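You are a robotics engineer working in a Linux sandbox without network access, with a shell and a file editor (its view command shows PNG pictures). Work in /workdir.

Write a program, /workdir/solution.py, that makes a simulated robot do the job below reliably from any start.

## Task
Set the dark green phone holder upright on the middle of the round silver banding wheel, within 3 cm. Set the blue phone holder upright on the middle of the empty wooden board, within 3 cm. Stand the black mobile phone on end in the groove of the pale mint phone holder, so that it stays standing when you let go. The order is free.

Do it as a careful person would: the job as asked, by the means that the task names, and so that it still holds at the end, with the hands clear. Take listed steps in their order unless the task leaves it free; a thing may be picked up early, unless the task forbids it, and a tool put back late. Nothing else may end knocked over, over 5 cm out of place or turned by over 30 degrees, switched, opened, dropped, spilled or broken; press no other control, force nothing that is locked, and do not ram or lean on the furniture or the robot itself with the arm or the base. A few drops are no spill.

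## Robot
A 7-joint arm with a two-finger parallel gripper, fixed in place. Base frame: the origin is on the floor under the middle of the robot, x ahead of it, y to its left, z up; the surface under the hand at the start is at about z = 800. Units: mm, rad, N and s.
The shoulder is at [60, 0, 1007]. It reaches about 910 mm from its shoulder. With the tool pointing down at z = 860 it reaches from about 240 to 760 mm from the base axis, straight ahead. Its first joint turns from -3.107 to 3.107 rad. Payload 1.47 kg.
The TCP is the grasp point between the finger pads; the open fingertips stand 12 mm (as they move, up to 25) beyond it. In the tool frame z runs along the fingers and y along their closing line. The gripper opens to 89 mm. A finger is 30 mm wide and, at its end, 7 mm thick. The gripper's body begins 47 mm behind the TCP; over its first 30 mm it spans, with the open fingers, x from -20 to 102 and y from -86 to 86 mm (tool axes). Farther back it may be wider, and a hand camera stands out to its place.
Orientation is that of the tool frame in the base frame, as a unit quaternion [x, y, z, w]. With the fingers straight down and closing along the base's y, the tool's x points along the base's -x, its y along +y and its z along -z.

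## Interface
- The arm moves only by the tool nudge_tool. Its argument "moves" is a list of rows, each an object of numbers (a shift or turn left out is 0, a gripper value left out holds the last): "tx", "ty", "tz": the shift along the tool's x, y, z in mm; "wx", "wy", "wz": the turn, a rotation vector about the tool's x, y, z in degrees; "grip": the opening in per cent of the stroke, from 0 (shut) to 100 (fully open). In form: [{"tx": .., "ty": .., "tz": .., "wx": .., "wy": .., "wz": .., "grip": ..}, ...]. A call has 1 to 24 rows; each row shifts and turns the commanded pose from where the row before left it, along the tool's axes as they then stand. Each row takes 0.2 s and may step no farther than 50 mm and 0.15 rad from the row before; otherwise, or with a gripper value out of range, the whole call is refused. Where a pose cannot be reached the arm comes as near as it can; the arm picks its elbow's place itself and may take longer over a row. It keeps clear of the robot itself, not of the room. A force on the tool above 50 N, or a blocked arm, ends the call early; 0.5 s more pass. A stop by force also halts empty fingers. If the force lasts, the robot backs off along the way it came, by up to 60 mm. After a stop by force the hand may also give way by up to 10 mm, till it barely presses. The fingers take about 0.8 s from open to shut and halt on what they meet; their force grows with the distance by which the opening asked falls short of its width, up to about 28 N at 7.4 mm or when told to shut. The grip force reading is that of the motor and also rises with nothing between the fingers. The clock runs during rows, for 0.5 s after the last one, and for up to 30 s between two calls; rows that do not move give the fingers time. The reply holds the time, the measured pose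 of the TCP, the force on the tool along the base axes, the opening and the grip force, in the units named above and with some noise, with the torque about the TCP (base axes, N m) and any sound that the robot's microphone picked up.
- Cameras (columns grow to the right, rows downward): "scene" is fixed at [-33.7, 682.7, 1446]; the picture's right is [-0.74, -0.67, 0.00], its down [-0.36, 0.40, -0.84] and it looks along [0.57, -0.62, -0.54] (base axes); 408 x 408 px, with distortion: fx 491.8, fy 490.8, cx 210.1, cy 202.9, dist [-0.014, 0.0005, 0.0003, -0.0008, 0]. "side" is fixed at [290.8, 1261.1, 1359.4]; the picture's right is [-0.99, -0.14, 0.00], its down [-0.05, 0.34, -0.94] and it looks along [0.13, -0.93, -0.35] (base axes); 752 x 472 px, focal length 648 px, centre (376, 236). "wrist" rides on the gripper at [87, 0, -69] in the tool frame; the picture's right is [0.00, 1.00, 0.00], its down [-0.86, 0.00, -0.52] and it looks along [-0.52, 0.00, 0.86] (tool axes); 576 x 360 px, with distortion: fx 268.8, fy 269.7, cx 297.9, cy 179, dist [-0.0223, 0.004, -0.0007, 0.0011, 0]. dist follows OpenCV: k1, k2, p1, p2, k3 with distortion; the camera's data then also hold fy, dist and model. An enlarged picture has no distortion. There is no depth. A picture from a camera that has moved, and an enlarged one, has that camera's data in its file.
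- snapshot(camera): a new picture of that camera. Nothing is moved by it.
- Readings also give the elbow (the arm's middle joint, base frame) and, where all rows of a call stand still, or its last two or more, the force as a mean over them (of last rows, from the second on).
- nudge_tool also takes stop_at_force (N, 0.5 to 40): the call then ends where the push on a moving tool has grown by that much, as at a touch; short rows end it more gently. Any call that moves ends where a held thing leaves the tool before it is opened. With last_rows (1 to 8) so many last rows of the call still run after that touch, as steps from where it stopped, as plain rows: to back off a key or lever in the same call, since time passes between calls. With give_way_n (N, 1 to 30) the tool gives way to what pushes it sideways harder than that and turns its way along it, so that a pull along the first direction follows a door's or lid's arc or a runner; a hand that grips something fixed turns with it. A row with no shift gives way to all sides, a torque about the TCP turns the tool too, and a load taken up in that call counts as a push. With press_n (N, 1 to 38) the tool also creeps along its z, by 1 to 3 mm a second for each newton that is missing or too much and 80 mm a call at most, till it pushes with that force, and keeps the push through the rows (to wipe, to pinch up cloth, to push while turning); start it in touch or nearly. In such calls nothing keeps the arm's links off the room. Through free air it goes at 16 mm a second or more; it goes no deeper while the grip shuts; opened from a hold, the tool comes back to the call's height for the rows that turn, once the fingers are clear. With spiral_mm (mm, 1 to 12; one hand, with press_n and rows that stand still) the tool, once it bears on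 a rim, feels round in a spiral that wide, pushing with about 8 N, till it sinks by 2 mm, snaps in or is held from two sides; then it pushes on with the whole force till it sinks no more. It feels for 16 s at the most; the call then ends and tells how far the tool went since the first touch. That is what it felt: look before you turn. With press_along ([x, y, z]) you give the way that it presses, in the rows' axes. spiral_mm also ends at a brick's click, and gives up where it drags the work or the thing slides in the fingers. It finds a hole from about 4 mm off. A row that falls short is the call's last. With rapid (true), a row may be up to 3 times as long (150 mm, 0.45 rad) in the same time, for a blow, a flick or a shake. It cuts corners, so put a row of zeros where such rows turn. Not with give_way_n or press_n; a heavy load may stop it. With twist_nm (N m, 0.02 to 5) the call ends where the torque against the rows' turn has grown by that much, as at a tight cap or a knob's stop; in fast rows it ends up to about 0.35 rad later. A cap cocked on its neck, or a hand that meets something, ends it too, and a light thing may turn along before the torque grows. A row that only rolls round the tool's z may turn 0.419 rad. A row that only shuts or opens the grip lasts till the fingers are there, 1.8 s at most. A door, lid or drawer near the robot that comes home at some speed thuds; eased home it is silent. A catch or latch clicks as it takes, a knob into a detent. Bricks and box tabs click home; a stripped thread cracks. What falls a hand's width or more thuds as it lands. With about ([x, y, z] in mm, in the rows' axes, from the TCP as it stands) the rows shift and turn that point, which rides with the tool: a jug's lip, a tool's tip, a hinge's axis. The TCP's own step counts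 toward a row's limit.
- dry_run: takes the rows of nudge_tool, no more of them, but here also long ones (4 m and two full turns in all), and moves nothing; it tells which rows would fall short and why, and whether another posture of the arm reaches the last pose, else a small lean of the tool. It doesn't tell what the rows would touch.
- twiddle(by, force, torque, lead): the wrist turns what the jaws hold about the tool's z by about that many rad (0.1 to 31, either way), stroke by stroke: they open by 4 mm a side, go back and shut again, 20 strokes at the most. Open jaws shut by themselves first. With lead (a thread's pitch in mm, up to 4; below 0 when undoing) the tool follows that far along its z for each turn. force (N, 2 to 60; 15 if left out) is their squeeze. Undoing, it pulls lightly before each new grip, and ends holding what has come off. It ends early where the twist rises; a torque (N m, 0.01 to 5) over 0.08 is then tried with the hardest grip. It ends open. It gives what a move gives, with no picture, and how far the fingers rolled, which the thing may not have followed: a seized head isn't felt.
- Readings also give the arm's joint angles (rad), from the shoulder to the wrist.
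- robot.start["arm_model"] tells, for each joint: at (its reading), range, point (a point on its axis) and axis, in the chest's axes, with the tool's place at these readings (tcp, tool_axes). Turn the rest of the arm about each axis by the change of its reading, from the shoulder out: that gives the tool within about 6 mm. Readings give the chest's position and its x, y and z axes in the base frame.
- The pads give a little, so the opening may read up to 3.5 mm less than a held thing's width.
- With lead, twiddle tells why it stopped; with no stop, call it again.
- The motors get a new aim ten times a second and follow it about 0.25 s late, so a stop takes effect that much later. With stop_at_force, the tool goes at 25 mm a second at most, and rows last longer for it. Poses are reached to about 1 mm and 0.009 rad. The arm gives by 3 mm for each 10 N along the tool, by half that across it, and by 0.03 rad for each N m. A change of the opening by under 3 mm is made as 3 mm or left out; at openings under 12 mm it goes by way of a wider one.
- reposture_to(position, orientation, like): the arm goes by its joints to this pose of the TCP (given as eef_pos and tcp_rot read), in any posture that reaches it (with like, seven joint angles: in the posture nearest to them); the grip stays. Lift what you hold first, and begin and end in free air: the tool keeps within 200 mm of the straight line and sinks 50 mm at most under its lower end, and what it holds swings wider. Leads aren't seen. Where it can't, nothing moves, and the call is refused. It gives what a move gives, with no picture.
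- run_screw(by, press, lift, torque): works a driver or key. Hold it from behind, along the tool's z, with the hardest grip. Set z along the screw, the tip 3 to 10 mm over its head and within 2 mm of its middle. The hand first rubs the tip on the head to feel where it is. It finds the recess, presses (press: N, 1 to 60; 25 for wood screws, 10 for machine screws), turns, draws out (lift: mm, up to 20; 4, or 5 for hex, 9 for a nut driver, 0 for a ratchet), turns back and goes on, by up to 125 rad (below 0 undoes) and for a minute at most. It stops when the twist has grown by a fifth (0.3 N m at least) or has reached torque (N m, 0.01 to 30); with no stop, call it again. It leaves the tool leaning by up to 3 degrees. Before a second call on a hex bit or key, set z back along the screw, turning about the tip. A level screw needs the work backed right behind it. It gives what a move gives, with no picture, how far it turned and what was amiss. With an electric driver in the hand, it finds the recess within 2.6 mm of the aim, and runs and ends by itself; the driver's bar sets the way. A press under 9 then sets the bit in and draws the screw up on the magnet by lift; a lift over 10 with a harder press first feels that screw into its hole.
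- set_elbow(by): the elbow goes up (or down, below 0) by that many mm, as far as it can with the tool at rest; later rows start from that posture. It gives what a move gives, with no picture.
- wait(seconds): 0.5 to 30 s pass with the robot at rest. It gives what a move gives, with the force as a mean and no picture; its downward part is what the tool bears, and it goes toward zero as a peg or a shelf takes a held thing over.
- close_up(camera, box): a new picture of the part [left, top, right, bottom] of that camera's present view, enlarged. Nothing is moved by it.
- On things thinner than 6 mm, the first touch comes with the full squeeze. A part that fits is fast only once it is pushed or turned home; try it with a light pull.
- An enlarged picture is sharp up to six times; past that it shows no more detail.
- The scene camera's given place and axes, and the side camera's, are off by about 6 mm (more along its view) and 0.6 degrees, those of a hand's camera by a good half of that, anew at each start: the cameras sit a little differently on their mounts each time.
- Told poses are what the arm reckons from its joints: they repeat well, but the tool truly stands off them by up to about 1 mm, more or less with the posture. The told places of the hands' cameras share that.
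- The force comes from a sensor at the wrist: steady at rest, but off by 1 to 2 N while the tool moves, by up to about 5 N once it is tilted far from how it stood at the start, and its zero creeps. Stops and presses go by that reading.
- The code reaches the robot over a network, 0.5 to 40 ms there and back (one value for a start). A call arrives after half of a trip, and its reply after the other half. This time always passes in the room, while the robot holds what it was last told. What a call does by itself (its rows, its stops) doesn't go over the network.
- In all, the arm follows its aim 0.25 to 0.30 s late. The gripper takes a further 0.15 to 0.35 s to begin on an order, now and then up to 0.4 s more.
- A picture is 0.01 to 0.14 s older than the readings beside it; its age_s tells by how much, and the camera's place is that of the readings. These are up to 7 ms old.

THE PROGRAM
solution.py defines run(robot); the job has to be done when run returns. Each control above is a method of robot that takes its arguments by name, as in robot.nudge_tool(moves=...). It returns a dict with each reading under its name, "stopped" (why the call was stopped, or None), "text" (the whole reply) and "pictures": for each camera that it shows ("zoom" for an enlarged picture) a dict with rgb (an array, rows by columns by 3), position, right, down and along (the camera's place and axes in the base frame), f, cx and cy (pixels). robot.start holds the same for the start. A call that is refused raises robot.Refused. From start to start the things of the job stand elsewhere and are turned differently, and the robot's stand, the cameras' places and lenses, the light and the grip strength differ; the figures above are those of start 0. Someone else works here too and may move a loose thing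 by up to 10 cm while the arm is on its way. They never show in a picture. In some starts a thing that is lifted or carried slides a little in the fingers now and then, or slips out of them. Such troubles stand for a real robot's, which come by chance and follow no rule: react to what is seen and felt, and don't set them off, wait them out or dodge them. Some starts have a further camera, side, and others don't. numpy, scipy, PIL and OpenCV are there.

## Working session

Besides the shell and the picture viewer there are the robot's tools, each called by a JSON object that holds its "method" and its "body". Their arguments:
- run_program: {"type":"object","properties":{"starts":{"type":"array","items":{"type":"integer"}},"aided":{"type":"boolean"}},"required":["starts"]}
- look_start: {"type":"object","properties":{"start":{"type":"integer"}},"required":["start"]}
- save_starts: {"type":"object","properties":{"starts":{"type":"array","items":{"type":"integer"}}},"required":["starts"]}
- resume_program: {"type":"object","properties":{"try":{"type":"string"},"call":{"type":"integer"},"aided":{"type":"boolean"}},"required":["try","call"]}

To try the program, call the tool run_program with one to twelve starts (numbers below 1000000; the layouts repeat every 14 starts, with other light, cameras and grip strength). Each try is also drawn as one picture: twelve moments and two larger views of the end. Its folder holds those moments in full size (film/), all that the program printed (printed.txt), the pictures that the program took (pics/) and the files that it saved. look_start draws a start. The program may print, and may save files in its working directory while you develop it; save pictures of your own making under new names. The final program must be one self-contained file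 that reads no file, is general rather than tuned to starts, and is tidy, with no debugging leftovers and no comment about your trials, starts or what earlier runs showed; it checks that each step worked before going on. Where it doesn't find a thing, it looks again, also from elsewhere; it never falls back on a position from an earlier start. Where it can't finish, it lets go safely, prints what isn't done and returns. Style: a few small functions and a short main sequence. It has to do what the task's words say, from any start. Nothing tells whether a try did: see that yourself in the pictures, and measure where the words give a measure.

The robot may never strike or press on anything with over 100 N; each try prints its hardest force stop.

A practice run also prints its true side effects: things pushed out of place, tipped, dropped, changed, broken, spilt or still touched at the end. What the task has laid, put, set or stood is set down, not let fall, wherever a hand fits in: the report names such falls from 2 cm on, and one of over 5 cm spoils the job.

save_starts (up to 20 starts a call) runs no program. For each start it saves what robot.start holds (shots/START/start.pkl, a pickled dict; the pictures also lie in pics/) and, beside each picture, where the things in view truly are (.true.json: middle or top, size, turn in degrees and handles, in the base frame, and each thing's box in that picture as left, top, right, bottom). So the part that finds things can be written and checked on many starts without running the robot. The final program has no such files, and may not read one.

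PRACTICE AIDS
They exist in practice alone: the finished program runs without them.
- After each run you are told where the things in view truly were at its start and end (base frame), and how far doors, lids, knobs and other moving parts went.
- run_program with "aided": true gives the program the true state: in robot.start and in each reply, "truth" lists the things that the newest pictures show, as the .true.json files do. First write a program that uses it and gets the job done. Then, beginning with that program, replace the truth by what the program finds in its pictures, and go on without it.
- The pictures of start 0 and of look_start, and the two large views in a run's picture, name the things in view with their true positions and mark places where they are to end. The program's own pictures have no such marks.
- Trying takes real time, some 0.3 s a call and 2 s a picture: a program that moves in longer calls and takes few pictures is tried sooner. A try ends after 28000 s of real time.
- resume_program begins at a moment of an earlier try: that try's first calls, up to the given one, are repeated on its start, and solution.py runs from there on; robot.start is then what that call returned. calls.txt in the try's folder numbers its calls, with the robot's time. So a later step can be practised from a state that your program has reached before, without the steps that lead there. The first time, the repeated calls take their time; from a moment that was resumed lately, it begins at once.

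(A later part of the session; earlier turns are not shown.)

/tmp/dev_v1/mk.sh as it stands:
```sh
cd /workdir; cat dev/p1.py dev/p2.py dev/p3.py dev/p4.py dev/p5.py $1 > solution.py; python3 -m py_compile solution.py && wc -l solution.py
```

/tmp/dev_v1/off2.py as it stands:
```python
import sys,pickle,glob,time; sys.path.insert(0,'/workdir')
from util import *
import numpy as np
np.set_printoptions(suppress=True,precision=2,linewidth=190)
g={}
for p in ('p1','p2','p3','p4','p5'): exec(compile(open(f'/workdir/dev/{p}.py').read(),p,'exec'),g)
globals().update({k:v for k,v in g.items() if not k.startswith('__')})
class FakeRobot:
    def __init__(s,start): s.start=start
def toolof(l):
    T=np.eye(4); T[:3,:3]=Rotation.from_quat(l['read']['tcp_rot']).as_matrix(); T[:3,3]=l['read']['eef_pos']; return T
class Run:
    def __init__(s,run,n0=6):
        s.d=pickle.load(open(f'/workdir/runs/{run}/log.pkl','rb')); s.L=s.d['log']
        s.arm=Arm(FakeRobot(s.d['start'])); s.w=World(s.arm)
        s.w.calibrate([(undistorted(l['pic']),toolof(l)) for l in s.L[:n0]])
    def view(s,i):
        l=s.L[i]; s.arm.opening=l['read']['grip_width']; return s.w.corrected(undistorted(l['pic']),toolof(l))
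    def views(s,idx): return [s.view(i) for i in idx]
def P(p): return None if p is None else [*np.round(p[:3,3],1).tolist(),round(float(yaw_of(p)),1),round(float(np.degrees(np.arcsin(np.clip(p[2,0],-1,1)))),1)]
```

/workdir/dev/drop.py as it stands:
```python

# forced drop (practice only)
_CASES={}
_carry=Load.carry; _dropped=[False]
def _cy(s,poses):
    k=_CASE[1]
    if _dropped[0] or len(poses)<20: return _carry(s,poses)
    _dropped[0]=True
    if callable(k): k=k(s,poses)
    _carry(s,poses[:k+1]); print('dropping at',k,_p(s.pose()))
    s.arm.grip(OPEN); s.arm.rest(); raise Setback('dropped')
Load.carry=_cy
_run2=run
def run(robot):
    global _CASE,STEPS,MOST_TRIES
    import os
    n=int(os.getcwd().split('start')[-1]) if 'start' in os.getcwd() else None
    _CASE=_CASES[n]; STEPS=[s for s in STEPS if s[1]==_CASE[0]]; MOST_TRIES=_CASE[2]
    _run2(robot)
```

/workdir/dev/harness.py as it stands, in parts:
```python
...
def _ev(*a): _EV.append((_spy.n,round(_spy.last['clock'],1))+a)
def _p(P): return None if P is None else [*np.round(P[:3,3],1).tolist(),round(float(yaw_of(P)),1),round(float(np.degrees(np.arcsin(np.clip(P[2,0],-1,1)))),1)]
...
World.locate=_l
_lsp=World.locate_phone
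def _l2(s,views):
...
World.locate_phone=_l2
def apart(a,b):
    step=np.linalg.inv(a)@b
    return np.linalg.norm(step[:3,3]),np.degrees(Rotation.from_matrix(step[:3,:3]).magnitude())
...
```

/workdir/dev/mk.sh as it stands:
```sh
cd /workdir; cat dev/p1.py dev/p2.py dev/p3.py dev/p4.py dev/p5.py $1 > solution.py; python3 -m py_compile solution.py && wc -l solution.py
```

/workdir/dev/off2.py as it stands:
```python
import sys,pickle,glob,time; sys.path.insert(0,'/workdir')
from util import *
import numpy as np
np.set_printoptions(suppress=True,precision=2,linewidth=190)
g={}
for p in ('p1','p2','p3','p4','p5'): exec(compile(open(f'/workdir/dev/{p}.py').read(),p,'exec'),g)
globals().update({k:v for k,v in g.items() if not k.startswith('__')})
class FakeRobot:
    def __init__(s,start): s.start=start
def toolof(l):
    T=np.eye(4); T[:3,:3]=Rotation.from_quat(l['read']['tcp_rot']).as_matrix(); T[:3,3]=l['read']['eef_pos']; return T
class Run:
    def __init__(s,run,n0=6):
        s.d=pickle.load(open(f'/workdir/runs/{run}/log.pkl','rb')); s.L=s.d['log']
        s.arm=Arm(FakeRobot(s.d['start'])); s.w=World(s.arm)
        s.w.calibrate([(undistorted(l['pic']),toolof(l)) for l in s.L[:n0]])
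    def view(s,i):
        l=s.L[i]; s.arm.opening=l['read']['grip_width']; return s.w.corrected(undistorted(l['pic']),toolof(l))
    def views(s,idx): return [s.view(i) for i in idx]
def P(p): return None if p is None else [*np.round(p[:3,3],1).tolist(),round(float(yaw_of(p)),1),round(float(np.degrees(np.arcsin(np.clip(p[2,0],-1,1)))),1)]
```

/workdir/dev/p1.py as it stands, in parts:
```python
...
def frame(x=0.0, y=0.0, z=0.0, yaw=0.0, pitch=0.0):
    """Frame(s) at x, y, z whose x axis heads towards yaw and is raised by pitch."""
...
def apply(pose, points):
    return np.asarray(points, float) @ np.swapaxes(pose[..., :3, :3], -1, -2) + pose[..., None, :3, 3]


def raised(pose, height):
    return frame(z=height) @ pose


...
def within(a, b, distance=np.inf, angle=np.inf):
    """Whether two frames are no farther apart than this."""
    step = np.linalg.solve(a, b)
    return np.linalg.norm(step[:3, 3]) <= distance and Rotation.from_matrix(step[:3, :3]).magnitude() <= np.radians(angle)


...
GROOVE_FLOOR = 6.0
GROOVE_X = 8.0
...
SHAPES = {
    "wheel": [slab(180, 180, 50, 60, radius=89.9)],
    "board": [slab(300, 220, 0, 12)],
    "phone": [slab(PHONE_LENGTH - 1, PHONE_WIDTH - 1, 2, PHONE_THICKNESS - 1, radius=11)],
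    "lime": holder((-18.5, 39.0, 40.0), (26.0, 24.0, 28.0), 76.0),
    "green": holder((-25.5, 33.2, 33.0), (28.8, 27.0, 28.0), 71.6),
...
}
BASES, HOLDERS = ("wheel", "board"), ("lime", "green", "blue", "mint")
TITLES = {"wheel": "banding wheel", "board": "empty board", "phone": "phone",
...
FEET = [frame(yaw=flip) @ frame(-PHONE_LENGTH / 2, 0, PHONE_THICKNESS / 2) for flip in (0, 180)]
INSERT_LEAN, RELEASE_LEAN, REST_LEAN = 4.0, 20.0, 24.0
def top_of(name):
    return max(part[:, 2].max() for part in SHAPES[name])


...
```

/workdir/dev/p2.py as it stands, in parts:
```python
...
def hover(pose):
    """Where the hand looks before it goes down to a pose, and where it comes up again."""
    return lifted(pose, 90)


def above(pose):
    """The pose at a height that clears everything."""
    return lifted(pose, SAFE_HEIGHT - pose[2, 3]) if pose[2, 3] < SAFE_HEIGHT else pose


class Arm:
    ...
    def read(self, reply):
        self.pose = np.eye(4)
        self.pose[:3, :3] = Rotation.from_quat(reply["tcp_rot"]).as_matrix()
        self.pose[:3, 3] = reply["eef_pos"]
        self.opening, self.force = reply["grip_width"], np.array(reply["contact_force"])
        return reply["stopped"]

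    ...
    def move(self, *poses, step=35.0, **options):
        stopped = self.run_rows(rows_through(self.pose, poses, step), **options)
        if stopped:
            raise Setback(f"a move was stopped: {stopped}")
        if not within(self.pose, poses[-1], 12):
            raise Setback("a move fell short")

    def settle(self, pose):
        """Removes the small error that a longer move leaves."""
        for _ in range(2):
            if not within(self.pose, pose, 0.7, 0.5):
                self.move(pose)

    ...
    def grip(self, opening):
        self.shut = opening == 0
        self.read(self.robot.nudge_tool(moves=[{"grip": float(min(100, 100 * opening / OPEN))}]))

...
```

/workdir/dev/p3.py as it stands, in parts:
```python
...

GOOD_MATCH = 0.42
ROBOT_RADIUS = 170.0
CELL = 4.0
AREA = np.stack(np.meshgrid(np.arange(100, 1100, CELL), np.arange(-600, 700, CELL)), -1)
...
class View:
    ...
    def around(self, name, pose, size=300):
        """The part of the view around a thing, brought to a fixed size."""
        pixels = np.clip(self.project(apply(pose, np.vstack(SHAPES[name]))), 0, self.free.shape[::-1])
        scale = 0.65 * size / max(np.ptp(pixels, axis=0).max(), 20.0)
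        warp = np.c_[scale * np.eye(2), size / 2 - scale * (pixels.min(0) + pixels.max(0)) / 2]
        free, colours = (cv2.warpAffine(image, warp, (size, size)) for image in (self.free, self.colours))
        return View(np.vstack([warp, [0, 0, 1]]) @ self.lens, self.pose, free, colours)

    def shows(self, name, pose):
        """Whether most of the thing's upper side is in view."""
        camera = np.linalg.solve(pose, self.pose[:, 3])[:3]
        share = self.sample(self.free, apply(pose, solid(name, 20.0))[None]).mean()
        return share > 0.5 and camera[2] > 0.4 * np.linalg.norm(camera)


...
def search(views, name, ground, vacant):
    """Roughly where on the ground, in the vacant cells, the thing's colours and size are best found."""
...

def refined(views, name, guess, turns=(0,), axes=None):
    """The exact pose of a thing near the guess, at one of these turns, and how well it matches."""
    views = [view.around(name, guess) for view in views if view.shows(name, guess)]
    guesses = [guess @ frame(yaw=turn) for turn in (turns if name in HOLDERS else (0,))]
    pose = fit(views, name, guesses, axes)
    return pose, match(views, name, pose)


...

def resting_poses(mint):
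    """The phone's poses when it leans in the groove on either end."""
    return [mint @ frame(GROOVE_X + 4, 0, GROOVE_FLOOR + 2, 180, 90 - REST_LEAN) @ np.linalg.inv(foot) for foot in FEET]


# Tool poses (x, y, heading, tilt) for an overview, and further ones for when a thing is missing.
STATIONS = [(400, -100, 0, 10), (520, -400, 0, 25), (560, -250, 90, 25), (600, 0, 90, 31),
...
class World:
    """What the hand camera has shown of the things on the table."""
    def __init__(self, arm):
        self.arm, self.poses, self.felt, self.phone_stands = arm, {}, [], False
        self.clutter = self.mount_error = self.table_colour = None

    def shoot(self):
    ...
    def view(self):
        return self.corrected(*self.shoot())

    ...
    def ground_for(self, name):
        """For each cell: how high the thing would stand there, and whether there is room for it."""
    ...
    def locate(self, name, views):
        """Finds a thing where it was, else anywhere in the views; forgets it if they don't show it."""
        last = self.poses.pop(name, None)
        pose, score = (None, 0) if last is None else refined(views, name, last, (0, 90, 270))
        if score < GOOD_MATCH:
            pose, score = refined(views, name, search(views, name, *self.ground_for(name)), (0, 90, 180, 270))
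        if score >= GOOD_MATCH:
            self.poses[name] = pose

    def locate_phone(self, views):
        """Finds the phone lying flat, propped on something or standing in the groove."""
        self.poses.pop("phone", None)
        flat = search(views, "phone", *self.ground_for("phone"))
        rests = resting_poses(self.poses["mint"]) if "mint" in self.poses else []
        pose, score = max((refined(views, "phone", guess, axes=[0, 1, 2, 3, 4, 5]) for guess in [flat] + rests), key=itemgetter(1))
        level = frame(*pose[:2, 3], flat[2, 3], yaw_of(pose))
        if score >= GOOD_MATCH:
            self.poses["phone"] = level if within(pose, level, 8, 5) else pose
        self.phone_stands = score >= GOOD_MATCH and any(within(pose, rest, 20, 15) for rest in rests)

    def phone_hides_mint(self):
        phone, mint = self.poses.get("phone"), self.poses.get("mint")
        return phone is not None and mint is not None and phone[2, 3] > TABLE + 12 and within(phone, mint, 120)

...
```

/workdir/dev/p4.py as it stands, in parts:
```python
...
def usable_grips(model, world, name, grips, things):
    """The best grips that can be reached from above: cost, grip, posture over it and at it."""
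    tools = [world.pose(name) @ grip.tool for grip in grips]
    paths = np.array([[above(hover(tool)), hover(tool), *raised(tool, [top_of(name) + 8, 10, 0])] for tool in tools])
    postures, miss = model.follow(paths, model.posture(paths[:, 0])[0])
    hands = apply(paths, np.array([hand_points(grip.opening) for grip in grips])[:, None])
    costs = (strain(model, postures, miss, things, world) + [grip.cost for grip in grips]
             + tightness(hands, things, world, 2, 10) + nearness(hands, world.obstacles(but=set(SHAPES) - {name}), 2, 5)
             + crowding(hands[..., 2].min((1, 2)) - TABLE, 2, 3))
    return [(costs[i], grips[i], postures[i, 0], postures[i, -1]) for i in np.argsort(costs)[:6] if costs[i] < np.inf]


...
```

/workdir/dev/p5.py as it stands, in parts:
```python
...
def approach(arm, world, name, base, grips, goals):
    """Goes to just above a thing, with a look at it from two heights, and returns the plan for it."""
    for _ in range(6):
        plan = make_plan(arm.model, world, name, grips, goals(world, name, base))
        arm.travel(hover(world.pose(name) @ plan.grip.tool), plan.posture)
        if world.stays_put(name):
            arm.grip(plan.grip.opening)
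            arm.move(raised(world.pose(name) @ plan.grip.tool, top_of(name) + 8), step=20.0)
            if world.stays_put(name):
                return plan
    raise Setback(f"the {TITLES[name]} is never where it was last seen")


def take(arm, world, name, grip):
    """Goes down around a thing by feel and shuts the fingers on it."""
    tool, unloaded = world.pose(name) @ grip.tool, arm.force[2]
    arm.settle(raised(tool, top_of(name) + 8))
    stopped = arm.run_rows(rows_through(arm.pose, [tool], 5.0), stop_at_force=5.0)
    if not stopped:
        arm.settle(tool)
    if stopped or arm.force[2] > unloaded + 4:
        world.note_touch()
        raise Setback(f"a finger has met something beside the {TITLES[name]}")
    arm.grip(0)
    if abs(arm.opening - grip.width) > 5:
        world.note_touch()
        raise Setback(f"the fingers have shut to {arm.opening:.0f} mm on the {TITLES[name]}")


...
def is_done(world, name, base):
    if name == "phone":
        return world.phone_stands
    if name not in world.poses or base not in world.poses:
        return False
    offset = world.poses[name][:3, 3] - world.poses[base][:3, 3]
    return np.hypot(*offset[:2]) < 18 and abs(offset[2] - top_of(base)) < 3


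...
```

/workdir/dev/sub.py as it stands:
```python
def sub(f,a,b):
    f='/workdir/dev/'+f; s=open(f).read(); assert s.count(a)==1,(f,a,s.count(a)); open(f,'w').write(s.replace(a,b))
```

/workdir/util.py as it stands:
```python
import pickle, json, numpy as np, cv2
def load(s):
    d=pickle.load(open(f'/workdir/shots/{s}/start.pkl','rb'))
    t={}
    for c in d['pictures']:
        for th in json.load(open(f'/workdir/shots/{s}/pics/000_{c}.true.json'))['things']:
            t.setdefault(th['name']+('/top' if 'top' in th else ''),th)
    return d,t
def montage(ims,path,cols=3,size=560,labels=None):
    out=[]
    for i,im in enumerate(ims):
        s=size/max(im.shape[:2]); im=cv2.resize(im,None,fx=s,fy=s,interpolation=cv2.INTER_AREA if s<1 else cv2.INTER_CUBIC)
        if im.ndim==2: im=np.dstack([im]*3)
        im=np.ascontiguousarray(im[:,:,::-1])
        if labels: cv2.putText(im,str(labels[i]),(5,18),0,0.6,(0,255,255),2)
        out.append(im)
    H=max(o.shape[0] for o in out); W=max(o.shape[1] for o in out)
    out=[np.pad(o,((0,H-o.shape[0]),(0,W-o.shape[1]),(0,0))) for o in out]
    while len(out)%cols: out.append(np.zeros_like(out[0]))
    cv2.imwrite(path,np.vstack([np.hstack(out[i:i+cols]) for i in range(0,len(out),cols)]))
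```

```bash
cd /workdir; cat > /tmp/t5.py <<'E'
exec(open('/workdir/dev/off2.py').read())
from multiprocessing import Pool
def tilt(p): return round(float(np.degrees(np.arccos(np.clip(p[2,2],-1,1)))))
def job(a):
    run,lo,hi,name=a
    R=Run(run,7); w=R.w; Ls=[(i,l) for i,l in enumerate(R.L) if lo<=l['n']<=hi]
    V=R.views([i for i,_ in Ls])
    for n in ('wheel','board'): w.locate(n,V)
    tr=[t for _,l in Ls for t in (l['truth'] or []) if t['name'].startswith({'green':'dark green','blue':'blue phone'}[name])]
    w.locate(name,V); flat=w.poses.get(name)
    if flat is None: return a,'none'
    t=time.process_time()
    _,s0=refined(V,name,flat)
    p,s=refined(V,name,flat,(0,90,180,270),[0,1,2,3,4,5])
    return a,P(flat),round(s0,2),'6dof',P(p),'centre',np.round(apply(p,[[0,0,17]])[0]),'tilt',tilt(p),round(s,2),'cpu',round(time.process_time()-t,1),[(t['centre'],t['yaw'],t['tilt']) for t in tr[:1]]
J=[('018_start12',48,75,'green'),('018_start12',91,117,'green'),('018_start12',141,168,'green'),('011_start10',45,72,'green')]
J+=[(f'019_start{s}',45,76,'blue') for s in (5,7,9)]+[('019_start6',52,83,'blue'),('019_start8',95,118,'blue'),('019_start1',40,68,'blue')]
J+=[(f'017_start{s}',0,23,n) for s in (216,243,264,251,231,227,248) for n in('green','blue')]
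with Pool(4) as p:
    for r in p.imap(job,J): print(*r)
E
OMP_NUM_THREADS=1 python3 /tmp/t5.py
```

```text
('018_start12', 48, 75, 'green') [646.8, 49.2, 800.0, -3.2, 0.0] 0.76 6dof [653.9, 50.7, 819.4, 1.0, 42.1] centre [642.  51. 832.] tilt 42 0.89 cpu 1.9 [([643.0, 51.0, 835.0], 0.0, 39)]
('018_start12', 91, 117, 'green') [645.3, 49.6, 800.0, 179.5, 0.0] 0.79 6dof [651.8, 51.6, 818.6, 1.4, 38.9] centre [641.  51. 832.] tilt 39 0.9 cpu 1.8 [([642.0, 51.0, 834.0], 1.0, 36)]
('018_start12', 141, 168, 'green') [646.3, 47.4, 800.0, -0.4, 0.0] 0.8 6dof [653.3, 49.4, 818.3, 2.3, 38.1] centre [643.  49. 832.] tilt 38 0.92 cpu 1.8 [([644.0, 49.0, 834.0], 2.0, 36)]
('011_start10', 45, 72, 'green') [692.4, -264.6, 800.0, -20.0, 0.0] 0.59 6dof [682.4, -270.4, 830.2, -115.8, 54.6] centre [ 688. -258.  840.] tilt 55 0.81 cpu 2.2 [([688.0, -259.0, 840.0], -115.0, 55)]
('019_start5', 45, 76, 'blue') [457.0, 37.2, 800.0, 90.9, 0.0] 0.79 6dof [455.1, 36.3, 812.2, 91.7, -2.8] centre [459.  37. 829.] tilt 15 0.87 cpu 3.0 [([460.0, 36.0, 826.0], 90.0, 12)]
('019_start7', 45, 76, 'blue') [564.5, 38.4, 800.0, -139.7, 0.0] 0.71 6dof [567.2, 37.3, 809.7, -138.7, 0.9] centre [565.  40. 826.] tilt 12 0.73 cpu 2.7 [([547.0, 44.0, 883.0], -131.0, 2)]
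('019_start9', 45, 76, 'blue') [540.4, 99.7, 800.0, -1.4, 0.0] 0.68 6dof [541.0, 99.7, 801.5, -1.2, 2.5] centre [540. 100. 818.] tilt 3 0.68 cpu 2.7 [([552.0, 102.0, 885.0], -9.0, 0)]
('019_start6', 52, 83, 'blue') [472.1, 97.8, 800.0, 27.9, 0.0] 0.91 6dof [471.4, 98.4, 798.2, 26.8, 0.9] centre [472.  97. 815.] tilt 4 0.92 cpu 2.1 [([471.0, 96.0, 818.0], 27.0, 0)]
('019_start8', 95, 118, 'blue') [468.8, 213.3, 800.0, -65.6, 0.0] 0.76 6dof [469.5, 213.5, 811.0, -66.1, -0.8] centre [470. 214. 828.] tilt 2 0.84 cpu 3.2 [([470.0, 213.0, 830.0], -67.0, 1)]
('019_start1', 40, 68, 'blue') [673.8, 30.2, 800.0, 141.7, 0.0] 0.81 6dof [672.7, 31.2, 801.2, 141.0, 3.7] centre [674.  31. 818.] tilt 4 0.81 cpu 2.2 [([675.0, 30.0, 818.0], 141.0, 0)]
('017_start216', 0, 23, 'green') [705.4, 264.8, 800.0, -92.1, 0.0] 0.74 6dof [705.3, 264.8, 799.4, -92.3, 0.5] centre [706. 265. 816.] tilt 2 0.74 cpu 2.5 []
('017_start216', 0, 23, 'blue') [809.6, 194.4, 800.0, 81.6, 0.0] 0.92 6dof [809.0, 194.7, 800.1, 82.3, 1.7] centre [810. 194. 817.] tilt 4 0.93 cpu 1.7 []
('017_start243', 0, 23, 'green') [692.7, -20.6, 800.0, 113.1, 0.0] 0.74 6dof [693.2, -20.1, 798.0, 113.2, 0.6] centre [693. -20. 815.] tilt 1 0.75 cpu 2.1 []
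('017_start243', 0, 23, 'blue') [599.7, 184.5, 800.0, 40.1, 0.0] 0.86 6dof [599.6, 184.8, 801.3, 40.1, 0.7] centre [600. 184. 818.] tilt 1 0.86 cpu 2.0 []
('017_start264', 0, 23, 'green') [692.4, 176.7, 800.0, -3.1, 0.0] 0.83 6dof [692.3, 176.9, 800.9, -3.0, -0.0] centre [692. 176. 818.] tilt 1 0.83 cpu 2.4 []
('017_start264', 0, 23, 'blue') [696.2, 68.2, 800.0, -0.3, 0.0] 0.89 6dof [695.7, 68.2, 800.6, -0.3, -2.1] centre [696.  68. 818.] tilt 2 0.89 cpu 1.7 []
('017_start251', 0, 23, 'green') [662.7, -11.8, 800.0, -164.5, 0.0] 0.65 6dof [662.9, -11.5, 799.1, -164.2, 0.7] centre [663. -11. 816.] tilt 1 0.65 cpu 2.1 []
('017_start251', 0, 23, 'blue') [831.4, -29.4, 800.0, 144.8, 0.0] 0.9 6dof [834.6, -30.0, 793.9, 146.2, 0.3] centre [834. -30. 811.] tilt 2 0.92 cpu 1.7 []
('017_start231', 0, 23, 'green') [696.0, 42.0, 800.0, -24.8, 0.0] 0.73 6dof [695.7, 42.1, 800.8, -25.2, -0.5] centre [696.  42. 818.] tilt 1 0.73 cpu 1.6 []
('017_start231', 0, 23, 'blue') [814.0, 213.2, 800.0, 163.2, 0.0] 0.9 6dof [814.4, 213.4, 799.3, 163.2, -0.7] centre [814. 213. 816.] tilt 1 0.9 cpu 1.7 []
('017_start227', 0, 23, 'green') [729.5, 236.8, 800.0, -93.2, 0.0] 0.72 6dof [729.8, 237.3, 799.0, -93.1, -1.2] centre [730. 237. 816.] tilt 1 0.73 cpu 1.7 []
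('017_start227', 0, 23, 'blue') [765.8, -3.4, 800.0, -23.5, 0.0] 0.89 6dof [764.6, -2.6, 803.5, -23.6, 0.1] centre [764.  -3. 820.] tilt 1 0.89 cpu 2.0 []
('017_start248', 0, 23, 'green') [735.1, -78.5, 800.0, -113.5, 0.0] 0.76 6dof [734.9, -78.7, 801.2, -113.4, 1.0] centre [735. -78. 818.] tilt 1 0.76 cpu 1.9 []
('017_start248', 0, 23, 'blue') [808.0, 224.5, 800.0, -88.2, 0.0] 0.9 6dof [806.7, 224.2, 801.1, -86.8, -1.3] centre [808. 224. 818.] tilt 5 0.91 cpu 1.5 []
```

```bash
cd /workdir/dev; python3 - <<'E'
from sub import sub
sub('p3.py','''    def locate_phone(self, views):''','''    def check_lean(self, name, views):
        """Takes a holder to be leaning on something if that fits the views clearly better."""
        if name in self.poses:
            pose, score = refined(views, name, self.poses[name], (0, 90, 180, 270), ALL_AXES)
            if score > refined(views, name, self.poses[name])[1] + 0.05:
                self.poses[name] = pose

    def locate_phone(self, views):''')
sub('p3.py','''        pose, score = max((refined(views, "phone", guess, axes=[0, 1, 2, 3, 4, 5]) for guess in [flat] + rests), key=itemgetter(1))''',
'''        pose, score = max((refined(views, "phone", guess, axes=ALL_AXES) for guess in [flat] + rests), key=itemgetter(1))''')
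sub('p3.py','''GOOD_MATCH = 0.42
''','''GOOD_MATCH = 0.42
ALL_AXES = [0, 1, 2, 3, 4, 5]
''')
sub('p3.py','''                break
        self.clutter =''','''                break
        self.check_lean("green", views)
        self.check_lean("blue", views)
        self.clutter =''')
sub('p4.py','''    tools = [world.pose(name) @ grip.tool for grip in grips]
    paths = np.array([[above(hover(tool)), hover(tool), *raised(tool, [top_of(name) + 8, 10, 0])] for tool in tools])
''','''    descents = [world.pose(name) @ raised(grip.tool, [top_of(name) + 8, 10, 0]) for grip in grips]
    paths = np.array([[above(hover(tools[-1])), hover(tools[-1]), *tools] for tools in descents])
''')
sub('p5.py',"arm.move(raised(world.pose(name) @ plan.grip.tool, top_of(name) + 8), step=20.0)","arm.move(world.pose(name) @ raised(plan.grip.tool, top_of(name) + 8), step=20.0)")
sub('p5.py',"arm.settle(raised(tool, top_of(name) + 8))","arm.settle(world.pose(name) @ raised(grip.tool, top_of(name) + 8))")
E
cat >> harness.py <<'E'
_cl=World.check_lean
def _cl2(s,name,views):
    k=len(_M); a=s.poses.get(name); _cl(s,name,views); _ev('lean',name,_p(s.poses.get(name)),'LEANS' if s.poses.get(name) is not a else '',*_M[k:])
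World.check_lean=_cl2
E
cd /workdir; cat > /tmp/t6.py <<'E'
exec(open('/workdir/dev/off2.py').read())
from multiprocessing import Pool
def job(run):
    R=Run(run,7); w=R.w; out=[]
    ends=[(int(l.split()[0]),int(l.split()[4])) for l in open(f'/workdir/runs/{run}/events.txt') if 'locate wheel' in l]
    for n,k in ends[:5]:
        idx=[i for i,l in enumerate(R.L) if l['n']<=n][-k:]; V=R.views(idx)
        for name in ('wheel','board','green','blue'): 
            if name in HOLDERS: w.poses.pop(name,None)
            w.locate(name,V)
        for name in ('green','blue'):
            p,s=refined(V,name,w.poses[name],(0,90,180,270),ALL_AXES); s0=refined(V,name,w.poses[name])[1]
            out.append((name[0],round(w.poses[name][2,3]),round(s-s0,3)))
    return run,out
with Pool(4) as p:
    for run,out in p.imap(job,[r.split('/')[-1] for r in sorted(glob.glob('/workdir/runs/017_*'))]): print(run,len(out),sorted(out,key=lambda o:-o[2])[:3])
E
OMP_NUM_THREADS=1 python3 /tmp/t6.py
```

```text
017_start216 8 [('b', 812, np.float64(0.036)), ('b', 812, np.float64(0.034)), ('b', 800, np.float64(0.011))]
017_start222 8 [('g', 860, np.float64(0.002)), ('g', 860, np.float64(0.001)), ('g', 800, np.float64(-0.0))]
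017_start227 8 [('b', 812, np.float64(0.027)), ('b', 812, np.float64(0.026)), ('b', 812, np.float64(0.026))]
017_start231 10 [('b', 812, np.float64(0.041)), ('b', 812, np.float64(0.039)), ('b', 812, np.float64(0.037))]
017_start243 8 [('g', 860, np.float64(0.018)), ('g', 860, np.float64(0.017)), ('g', 860, np.float64(0.015))]
017_start245 10 [('b', 812, np.float64(0.058)), ('b', 812, np.float64(0.053)), ('g', 860, np.float64(0.002))]
017_start248 10 [('b', 800, np.float64(0.011)), ('b', 800, np.float64(0.011)), ('b', 800, np.float64(0.011))]
017_start25 10 [('b', 812, np.float64(0.016)), ('b', 812, np.float64(0.014)), ('b', 812, np.float64(0.01))]
017_start251 8 [('b', 800, np.float64(0.028)), ('b', 800, np.float64(0.025)), ('b', 812, np.float64(0.006))]
017_start257 8 [('g', 860, np.float64(0.015)), ('g', 860, np.float64(0.013)), ('g', 860, np.float64(0.012))]
017_start264 10 [('g', 800, np.float64(0.003)), ('b', 812, np.float64(0.002)), ('b', 812, np.float64(0.001))]
017_start274 10 [('b', 812, np.float64(0.029)), ('b', 812, np.float64(0.025)), ('b', 812, np.float64(0.015))]
```

```bash
cd /workdir; sed -i 's/out.append((name\[0\],round(w.poses\[name\]\[2,3\]),round(s-s0,3)))/d=np.linalg.solve(w.poses[name],p); out.append((name[0],round(w.poses[name][2,3]),round(float(s-s0),3),np.round(d[:3,3]).tolist(),round(float(np.degrees(Rotation.from_matrix(d[:3,:3]).magnitude())))))/; s/\[:3\])$/[:2],"max",max(o[4] for o in out),max(round(np.linalg.norm(o[3])) for o in out))/' /tmp/t6.py; OMP_NUM_THREADS=1 python3 /tmp/t6.py
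```

```text
017_start216 8 [('b', 812, 0.036, [-2.0, 1.0, -4.0], 4), ('b', 812, 0.034, [-1.0, 1.0, -4.0], 4)] max 5 5
017_start222 8 [('g', 860, 0.002, [0.0, 0.0, -1.0], 1), ('g', 860, 0.001, [0.0, 0.0, -1.0], 1)] max 3 2
017_start227 8 [('b', 812, 0.027, [1.0, 1.0, -5.0], 3), ('b', 812, 0.026, [-0.0, 1.0, -3.0], 6)] max 8 5
017_start231 10 [('b', 812, 0.041, [-2.0, -3.0, -8.0], 4), ('b', 812, 0.039, [-2.0, -3.0, -7.0], 4)] max 4 9
017_start243 8 [('g', 860, 0.018, [-0.0, -1.0, -4.0], 3), ('g', 860, 0.017, [-0.0, -2.0, -4.0], 3)] max 5 4
017_start245 10 [('b', 812, 0.058, [-3.0, -5.0, -12.0], 3), ('b', 812, 0.053, [-3.0, -4.0, -11.0], 3)] max 3 13
017_start248 10 [('b', 800, 0.011, [0.0, -2.0, 3.0], 6), ('b', 800, 0.011, [0.0, -2.0, 2.0], 5)] max 6 4
017_start25 10 [('b', 812, 0.016, [-0.0, 0.0, -2.0], 6), ('b', 812, 0.014, [-0.0, -0.0, -2.0], 4)] max 6 3
017_start251 8 [('b', 800, 0.028, [-3.0, -1.0, -6.0], 2), ('b', 800, 0.025, [-4.0, -3.0, -7.0], 4)] max 5 9
017_start257 8 [('g', 860, 0.015, [-0.0, -1.0, -3.0], 2), ('g', 860, 0.013, [-0.0, -1.0, -3.0], 2)] max 5 3
017_start264 10 [('g', 800, 0.003, [-1.0, 0.0, -0.0], 4), ('b', 812, 0.002, [0.0, -0.0, 0.0], 2)] max 4 1
017_start274 10 [('b', 812, 0.029, [2.0, -1.0, -3.0], 9), ('b', 812, 0.025, [1.0, -1.0, -3.0], 7)] max 9 4
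```

```bash
cd /workdir/dev; python3 - <<'E'
from sub import sub
s=open('p3.py').read()
a=s.index('    def check_lean(self'); b=s.index('    def phone_hides_mint')
s=s[:a]+'''    def locate_loose(self, name, views):
        """Finds a thing afresh that may also lean on something; the phone may stand in the groove."""
        self.poses.pop(name, None)
        rough = search(views, name, *self.ground_for(name))
        pose, score = refined(views, name, rough)
        guesses = [pose if name in HOLDERS else rough] + self.resting_poses(name)
        tilted, better = max((refined(views, name, guess, ALL_AXES) for guess in guesses), key=itemgetter(1))
        if better > score + 0.02 and tilted[2, 3] > pose[2, 3] + 4:
            pose, score = tilted, better
        if score >= GOOD_MATCH:
            self.poses[name] = pose

    def resting_poses(self, name):
        """The phone's poses when it leans in the groove on either end."""
        if name != "phone" or "mint" not in self.poses:
            return []
        groove = self.poses["mint"] @ frame(GROOVE_X + 4, 0, GROOVE_FLOOR + 2, 180, 90 - REST_LEAN)
        return [groove @ np.linalg.inv(foot) for foot in FEET]

'''+s[b:]
a=s.index('def resting_poses(mint):'); b=s.index('# Tool poses (x, y, heading, tilt)')
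s=s[:a]+s[b:]
open('p3.py','w').write(s)
sub('p3.py','''        self.check_lean("green", views)
        self.check_lean("blue", views)
''','')
sub('p3.py','''                if name == "phone":
                    self.locate_phone(views)
''','''                if name in LOOSE:
                    self.locate_loose(name, views)
''')
sub('p3.py','''def refined(views, name, guess, turns=(0,), axes=None):
    """The exact pose of a thing near the guess, at one of these turns, and how well it matches."""
    views = [view.around(name, guess) for view in views if view.shows(name, guess)]
    guesses = [guess @ frame(yaw=turn) for turn in (turns if name in HOLDERS else (0,))]
''','''def refined(views, name, guess, axes=None, turns=(0, 90, 180, 270)):
    """The exact pose of a thing near the guess, and how well it matches; a holder is tried at several turns."""
    views = [view.around(name, guess) for view in views if view.shows(name, guess)]
    guesses = [guess @ frame(yaw=turn) for turn in (turns if name in HOLDERS else (0,))]
''')
sub('p3.py',"refined(views, name, last, (0, 90, 270))","refined(views, name, last, turns=(0, 90, 270))")
sub('p3.py',"refined(views, name, search(views, name, *self.ground_for(name)), (0, 90, 180, 270))","refined(views, name, search(views, name, *self.ground_for(name)))")
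sub('p3.py',"self.arm, self.poses, self.felt, self.phone_stands = arm, {}, [], False","self.arm, self.poses, self.felt = arm, {}, []")
sub('p1.py','''BASES, HOLDERS = ("wheel", "board"), ("lime", "green", "blue", "mint")''','''BASES, HOLDERS, LOOSE = ("wheel", "board"), ("lime", "green", "blue", "mint"), ("green", "blue", "phone")''')
sub('p5.py','''    if name == "phone":
        return world.phone_stands
    if name not in world.poses or base not in world.poses:
        return False
''','''    if name not in world.poses or base not in world.poses:
        return False
    if name == "phone":
        return any(within(world.poses[name], rest, 20, 15) for rest in world.resting_poses(name))
''')
h=open('harness.py').read()
h=h[:h.index('_cl=World.check_lean')]
a=h.index('_lsp=World.locate_phone'); b=h.index('def apart')
h=h[:a]+'''_lsp=World.locate_loose
def _l2(s,name,views):
    k=len(_M); _lsp(s,name,views); p=s.poses.get(name); _ev('locate',name,len(views),_p(p),'LEANS' if p is not None and p[2,2]<0.99999 else '',*_M[k:])
World.locate_loose=_l2
'''+h[b:]
open('harness.py','w').write(h)
E
cd /workdir; cat > /tmp/t7.py <<'E'
exec(open('/workdir/dev/off2.py').read())
from multiprocessing import Pool
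TN={'green':'dark green phone holder','blue':'blue phone holder','phone':'mobile phone'}
def tilt(p): return round(float(np.degrees(np.arccos(np.clip(p[2,2],-1,1)))))
def job(run):
    R=Run(run,7); w=R.w; out=[]; cnt=0
    ends=[(int(l.split()[0]),int(l.split()[4])) for l in open(f'/workdir/runs/{run}/events.txt') if 'locate wheel' in l]
    for n,k in ends[:6]:
        idx=[i for i,l in enumerate(R.L) if l['n']<=n][-k:]; V=R.views(idx)
        for name in SHAPES:
            if name in LOOSE: w.locate_loose(name,V)
            elif not (name=='mint' and w.phone_hides_mint()): w.locate(name,V)
        for name in LOOSE:
            cnt+=1
            tr=[t for i in idx for t in (R.L[i]['truth'] or []) if t['name']==TN[name]]
            p=w.poses.get(name)
            if p is None: out.append(f'{n} {name} NONE'); continue
            c=apply(p,[[0,0,5.5 if name=='phone' else 17]])[0]
            done=is_done(w,name,{'green':'wheel','blue':'board','phone':'mint'}[name])
            if tr:
                e=np.linalg.norm(c-tr[-1]['centre']); dt=tilt(p)-tr[-1]['tilt']
                if e>8 or abs(dt)>5 or (tilt(p) and not done): out.append(f"{n} {name} err {e:.0f} tilt {tilt(p)}/{tr[-1]['tilt']}"+' done'*int(done))
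            elif tilt(p) or p[2,3] not in (800,812,860): out.append(f'{n} {name} tilt {tilt(p)}'+' done'*int(done))
    return run,cnt,out
with Pool(4) as p:
    for r in p.imap(job,[r.split('/')[-1] for pre in sys.argv[1:] for r in sorted(glob.glob(f'/workdir/runs/{pre}_*'))]): print(*r,flush=True)
E
OMP_NUM_THREADS=1 timeout 570 python3 /tmp/t7.py 016 018 019 017
```

```text
016_start1 9 ['75 phone err 2 tilt 19/18']
016_start13 6 []
016_start2 9 ['72 phone err 2 tilt 22/21']
016_start4 12 []
016_start6 12 ['75 phone err 3 tilt 21/21', '101 phone err 3 tilt 21/21']
016_start9 12 ['75 phone err 3 tilt 21/20', '125 phone err 3 tilt 22/21']
018_start1 9 ['73 phone err 2 tilt 12/14']
018_start12 12 ['75 green err 3 tilt 42/39', '117 green err 2 tilt 39/36', '168 green err 2 tilt 39/36']
018_start18 12 []
018_start4 15 ['119 phone err 1 tilt 18/17', '161 phone err 1 tilt 18/17']
018_start6 9 ['74 phone err 3 tilt 21/20']
018_start9 12 []
019_start1 9 []
019_start5 9 ['73 blue err 3 tilt 15/12']
019_start6 9 []
019_start7 9 ['76 blue err 3 tilt 11/12']
019_start8 12 ['72 blue err 5 tilt 0/10', '118 blue err 2 tilt 2/1']
019_start9 9 []
017_start216 12 ['216 phone tilt 66 done']
017_start222 12 ['208 phone tilt 66 done']
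017_start227 12 ['210 phone tilt 67 done']
017_start231 18 ['233 phone tilt 19', '293 phone tilt 66 done']
017_start243 12 ['201 phone tilt 66 done']
017_start245 15 ['251 phone tilt 66 done']
```

```bash
cd /workdir; cat > /tmp/cases.py <<'E'
_CASES={12:("green",7,3),10:("green",12,3),26:("green",7,3),24:("green",12,3)}
E
sh dev/mk.sh "dev/harness.py dev/drop.py /tmp/cases.py"
```

```text
1104 solution.py
```

{"method": "run_program", "body": {"starts": [12,10,26], "aided": true}}

```text
start 12: the program ran to its end; ended at 201 s after 142 calls; force stops 0; side effects: none; picture: runs/020_start12/film.png
truly, at the start (base frame, mm): dark green phone holder middle [693.0, 175.0, 817.0], turned -3.0 degrees; banding wheel top top [640.0, -170.0, 860.0], turned -90.0 degrees; blue phone holder middle [697.0, 67.0, 818.0], turned 0.0 degrees; ware board top [344.0, 126.0, 812.0], turned 92.0 degrees; mobile phone middle [553.0, 296.0, 805.0], turned -4.0 degrees; mint phone holder groove top [430.0, 350.0, 806.0], turned -90.0 degrees; banding wheel middle [640.0, -170.0, 854.0], turned to 0.0 degrees (shut 0.0, open 360.0); bisque phone holder middle [500.0, -349.0, 818.0], turned -10.0 degrees; banding wheel base middle [640.0, -170.0, 820.0], turned -90.0 degrees; damp clay phone holder middle [639.0, -351.0, 819.0], turned 10.0 degrees; needle tool middle [561.0, 21.0, 805.0], turned -138.0 degrees
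truly, at the end (base frame, mm): dark green phone holder middle [639.0, -170.0, 877.0], turned 10.0 degrees; banding wheel top top [640.0, -170.0, 860.0], turned -91.0 degrees; blue phone holder middle [697.0, 68.0, 818.0], turned -1.0 degrees; ware board top [344.0, 126.0, 812.0], turned 92.0 degrees; mobile phone middle [553.0, 296.0, 805.0], turned -4.0 degrees; mint phone holder groove top [430.0, 350.0, 806.0], turned -90.0 degrees; needle tool middle [561.0, 21.0, 805.0], turned -138.0 degrees; lime green phone holder middle [775.0, 325.0, 820.0], turned -171.0 degrees; banding wheel middle [640.0, -170.0, 854.0], turned to -0.7 degrees (shut 0.0, open 360.0); mint phone holder middle [430.0, 358.0, 820.0], turned -90.0 degrees; lime glaze jar lid middle [965.0, 220.0, 889.0], turned -90.0 degrees; ware board middle [344.0, 126.0, 806.0], turned 92.0 degrees; mint glaze jar lid middle [973.0, 105.0, 889.0], turned -96.0 degrees; black glaze brush middle [814.0, -75.0, 806.0], turned -87.0 degrees; banding wheel base middle [640.0, -170.0, 820.0], turned -90.0 degrees
truly, parts that move: banding wheel turns from 0 (shut) to 360 (open) degrees: 0 at the start, -0.7 to 0 on the way, -0.7 at the end; kiln door latch turns from 0 (shut) to 90 (open) degrees: -0 at the start, -0 to -0 on the way, -0 at the end; kiln power switch turns from -12 (shut) to 12 (open) degrees: -12 at the start, -12 to -12 on the way, -12 at the end; phone side button slides from 0 (shut) to 1 (open) mm: -0 at the start, -0 to -0 on the way, -0 at the end
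dropping at 7 [714.7, 36.7, 875.8, -1.7, -0.7]
Setback: dropped
Done: both holders are in place and the phone stands in the groove.

start 10: the program ran to its end; ended at 211 s after 148 calls; force stops 0; side effects: none; picture: runs/020_start10/film.png
truly, at the start (base frame, mm): dark green phone holder middle [735.0, -78.0, 817.0], turned -113.0 degrees; banding wheel top top [640.0, -370.0, 860.0], turned -90.0 degrees; blue phone holder middle [806.0, 225.0, 818.0], turned -89.0 degrees; ware board top [324.0, -253.0, 812.0], turned 6.0 degrees; mobile phone middle [599.0, 72.0, 805.0], turned 171.0 degrees; mint phone holder groove top [430.0, 150.0, 806.0], turned -90.0 degrees; ware board middle [324.0, -253.0, 806.0], turned 6.0 degrees; needle tool middle [561.0, -179.0, 805.0], turned -138.0 degrees; banding wheel middle [640.0, -370.0, 854.0], turned to 0.0 degrees (shut 0.0, open 360.0); banding wheel base middle [640.0, -370.0, 820.0], turned -90.0 degrees; bisque phone holder middle [500.0, -549.0, 818.0], turned -10.0 degrees; damp clay phone holder middle [639.0, -551.0, 819.0], turned 10.0 degrees
truly, at the end (base frame, mm): dark green phone holder middle [637.0, -378.0, 877.0], turned -105.0 degrees; banding wheel top top [638.0, -374.0, 860.0], turned -94.0 degrees; blue phone holder middle [806.0, 225.0, 818.0], turned -89.0 degrees; ware board top [324.0, -253.0, 812.0], turned 6.0 degrees; mobile phone middle [599.0, 72.0, 805.0], turned 171.0 degrees; mint phone holder groove top [430.0, 150.0, 806.0], turned -90.0 degrees; lime green phone holder middle [775.0, 125.0, 820.0], turned -171.0 degrees; mint phone holder middle [430.0, 158.0, 820.0], turned -90.0 degrees; green glaze jar lid middle [973.0, 135.0, 889.0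], turned -81.0 degrees; blue glaze jar lid middle [965.0, 250.0, 889.0], turned -81.0 degrees; lime glaze jar lid middle [965.0, 20.0, 889.0], turned -90.0 degrees; thick dowel middle [789.0, 410.0, 813.0], turned -86.0 degrees; slab guide stick middle [630.0, 472.0, 815.0], turned -90.0 degrees; needle tool middle [561.0, -179.0, 805.0], turned -138.0 degrees
truly, parts that move: banding wheel turns from 0 (shut) to 360 (open) degrees: 0 at the start, -5.2 to 0 on the way, -4.9 at the end; volume up button slides from 0 (shut) to 1 (open) mm: -0 at the start, -0 to -0 on the way, -0 at the end; volume down button slides from 0 (shut) to 1 (open) mm: -0 at the start, -0 to -0 on the way, -0 at the end
dropping at 12 [672.6, -267.8, 879.9, -112.6, 6.0]
Setback: dropped
Done: both holders are in place and the phone stands in the groove.

start 26: the program ran to its end; ended at 182 s after 132 calls; force stops 0; side effects: none; picture: runs/020_start26/film.png
truly, at the start (base frame, mm): dark green phone holder middle [693.0, 175.0, 817.0], turned -3.0 degrees; banding wheel top top [640.0, -170.0, 860.0], turned -90.0 degrees; blue phone holder middle [697.0, 67.0, 818.0], turned 0.0 degrees; ware board top [344.0, 126.0, 812.0], turned 92.0 degrees; mobile phone middle [553.0, 296.0, 805.0], turned -4.0 degrees; mint phone holder groove top [430.0, 350.0, 806.0], turned -90.0 degrees; ware board middle [344.0, 126.0, 806.0], turned 92.0 degrees; needle tool middle [561.0, 21.0, 805.0], turned -138.0 degrees; banding wheel middle [640.0, -170.0, 854.0], turned to 0.0 degrees (shut 0.0, open 360.0); mint phone holder middle [430.0, 358.0, 820.0], turned -90.0 degrees
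truly, at the end (base frame, mm): dark green phone holder middle [636.0, -170.0, 877.0], turned 2.0 degrees; banding wheel top top [640.0, -170.0, 860.0], turned -90.0 degrees; blue phone holder middle [699.0, 67.0, 818.0], turned 1.0 degrees; ware board top [344.0, 126.0, 812.0], turned 92.0 degrees; mobile phone middle [553.0, 296.0, 805.0], turned -4.0 degrees; mint phone holder groove top [430.0, 350.0, 806.0], turned -90.0 degrees; needle tool middle [555.0, 28.0, 805.0], turned -137.0 degrees; lime green phone holder middle [775.0, 325.0, 820.0], turned -171.0 degrees; banding wheel middle [640.0, -170.0, 854.0], turned to -0.1 degrees (shut 0.0, open 360.0); mint phone holder middle [430.0, 358.0, 820.0], turned -90.0 degrees; lime glaze jar lid middle [965.0, 220.0, 889.0], turned -90.0 degrees; ware board middle [344.0, 126.0, 806.0], turned 92.0 degrees; mint glaze jar lid middle [973.0, 105.0, 889.0], turned -96.0 degrees; black glaze brush middle [814.0, -75.0, 806.0], turned -87.0 degrees; banding wheel base middle [640.0, -170.0, 820.0], turned -90.0 degrees
truly, parts that move: banding wheel turns from 0 (shut) to 360 (open) degrees: 0 at the start, -0.4 to 0.7 on the way, -0.1 at the end; kiln door latch turns from 0 (shut) to 90 (open) degrees: -0 at the start, -0 to -0 on the way, -0 at the end; phone side button slides from 0 (shut) to 1 (open) mm: -0 at the start, -0 to -0 on the way, -0 at the end
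dropping at 7 [670.6, 36.9, 876.6, -2.5, -0.5]
Setback: dropped
Done: both holders are in place and the phone stands in the groove.
```

```bash
cd /workdir; for s in 12 10 26; do grep -E "green|SETB" runs/020_start$s/events.txt | cut -c1-125 | awk '$1>46' | head -6; done; grep "wheel" runs/020_start10/events.txt | cut -c1-120; python3 - <<'E'
import pickle,numpy as np
for run,lo,hi in (('020_start10',72,95),):
  d=pickle.load(open(f'runs/{run}/log.pkl','rb')); print(run)
  for c in d['calls']:
    if lo<=c['n']<=hi and c['name']!='snapshot':
        r=c['rep']; kw=c['kw']; w=[t.get('top') for t in r.get('truth') or [] if t['name']=='banding wheel top']
        print(c['n'],c['name'],len(kw.get('moves',[])),kw.get('stop_at_force',''),r.get('eef_pos'),r.get('contact_force'),r.get('grip_width'),w,(r.get('stopped') or '')[:50])
E
```

```text
49 73.9 check green [763.1, 174.5, 864.3, -1.7, 1.2] slide [-1.1, 1.6] 1.1 0.87 73.2 28.1 Fz -1.1
52 77.3 check green [720.4, 55.1, 875.1, -2.1, 0.4] slide [-1.1, 1.5] 1.6 0.88 73.2 27.8 Fz -1.3
55 79.5 check green [714.7, 36.7, 875.8, -1.7, -0.7] slide [-0.8, 1.6] 0.9 0.88 73.2 28.4 Fz -1.2
57 82.0 SETBACK dropped
85 112.7 locate green 8 [703.2, 22.4, 821.4, 10.3, 1.1] LEANS 0.61 0.86
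85 112.7 plan green at [-26.0, 3.0, 38.0] head -90 tilt 24 turn 0 lift 66 cpu 1.8
74 97.5 locate green 8 [658.5, -250.5, 800.0, -106.0, 0.0]  0.64 0.64
74 97.5 plan green at [-16.0, 0.0, 21.0] head 0 tilt 0 turn 0 lift 90 cpu 2.5
78 120.2 locate green 1 [666.5, -228.7, 800.0, -6.5, 0.0] 0.57
78 120.2 plan green at [-26.0, 0.0, 33.0] head -90 tilt 0 turn 0 lift 90 cpu 2.4
83 128.1 locate green 1 [665.5, -231.8, 800.0, -9.0, 0.0] 0.58
87 131.8 locate green 1 [664.3, -217.8, 800.0, 85.8, 0.0] 0.58
73 96.5 locate green 8 [649.5, 34.9, 821.6, 1.6, 38.6] LEANS 0.81 0.86
73 96.5 plan green at [-16.0, 0.0, 21.0] head 0 tilt 0 turn 0 lift 90 cpu 2.1
77 116.9 locate green 1 [650.8, 36.4, 821.6, 1.4, 38.6] 0.94
81 120.3 locate green 1 [651.4, 36.0, 821.6, 1.5, 38.6] 0.92
90 131.8 check green [653.1, 36.4, 911.1, 1.8, 35.0] slide [2.1, 0.2] 3.6 0.91 73.3 27.8 Fz -1.1
93 137.2 check green [643.7, -78.9, 912.1, 1.3, 0.5] slide [2.1, 0.3] 3.0 0.87 73.3 27.5 Fz -1.2
23 23.6 locate wheel 7 [639.1, -368.1, 800.0, 0.0, 0.0] 0.97
74 97.5 locate wheel 8 [639.0, -368.8, 800.0, 0.0, 0.0] 0.97
114 173.2 confirm wheel [639.0, -368.8, 800.0, 0.0, 0.0] [637.2, -375.2, 800.0, 0.0, 0.0] 0.86
148 211.0 locate wheel 8 [636.9, -372.2, 800.0, 0.0, 0.0] 0.71
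020_start10
72 reposture_to 0  [620.3, 150.2, 1119.7] [-0.3, -0.6, 1.1] 88.7 [[640.0, -370.0, 860.0]] 
73 wait 0  [620.4, 150.2, 1119.7] [-0.3, -0.6, 1.2] 88.7 [[640.0, -370.0, 860.0]] 
75 reposture_to 0  [611.4, -214.0, 1030.3] [-0.2, -0.3, -0.3] 88.7 [[640.0, -370.0, 860.0]] 
76 nudge_tool 4  [648.7, -231.7, 910.4] [0.1, -0.1, -0.1] 88.7 [[640.0, -370.0, 860.0]] 
77 wait 0  [648.1, -232.0, 910.8] [0.1, -0.1, -0.2] 88.7 [[640.0, -370.0, 860.0]] 
79 nudge_tool 6  [609.8, -216.7, 1029.8] [-0.1, -0.1, -0.7] 88.7 [[640.0, -370.0, 860.0]] 
80 reposture_to 0  [611.3, -214.1, 1030.7] [0.2, -0.3, -0.1] 88.7 [[640.0, -370.0, 860.0]] 
81 nudge_tool 4  [641.1, -225.4, 923.0] [-0.1, 0.0, -0.2] 88.7 [[640.0, -370.0, 860.0]] 
82 wait 0  [641.0, -225.2, 923.6] [-0.1, 0.1, 0.1] 88.7 [[640.0, -370.0, 860.0]] 
84 nudge_tool 1  [641.1, -225.2, 923.6] [-0.1, 0.0, 0.0] 43.2 [[640.0, -370.0, 860.0]] 
85 nudge_tool 3  [640.2, -228.3, 873.9] [0.0, -0.1, -0.3] 43.2 [[640.0, -370.0, 860.0]] 
86 wait 0  [640.3, -228.0, 874.4] [0.0, -0.1, -0.2] 43.2 [[640.0, -370.0, 860.0]] 
88 nudge_tool 7  [610.4, -216.0, 1029.1] [-0.1, 0.0, -0.5] 43.2 [[640.0, -370.0, 860.0]] 
89 reposture_to 0  [611.6, -213.5, 1030.6] [-0.1, -0.1, -0.2] 43.2 [[640.0, -370.0, 860.0]] 
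90 nudge_tool 4  [649.3, -227.7, 910.5] [-0.1, -0.2, -0.6] 43.2 [[640.0, -370.0, 860.0]] 
91 wait 0  [649.7, -227.9, 910.5] [0.0, -0.4, -0.3] 43.2 [[640.0, -370.0, 860.0]] 
93 nudge_tool 6  [611.2, -212.9, 1029.3] [0.0, -0.3, -0.2] 43.2 [[640.0, -370.0, 860.0]] 
94 reposture_to 0  [603.1, -244.3, 1030.0] [-0.1, -0.1, -0.2] 43.2 [[640.0, -370.0, 860.0]] 
95 nudge_tool 4  [641.0, -260.3, 911.7] [0.0, -0.2, 0.7] 43.2 [[640.0, -370.0, 860.0]] 
```

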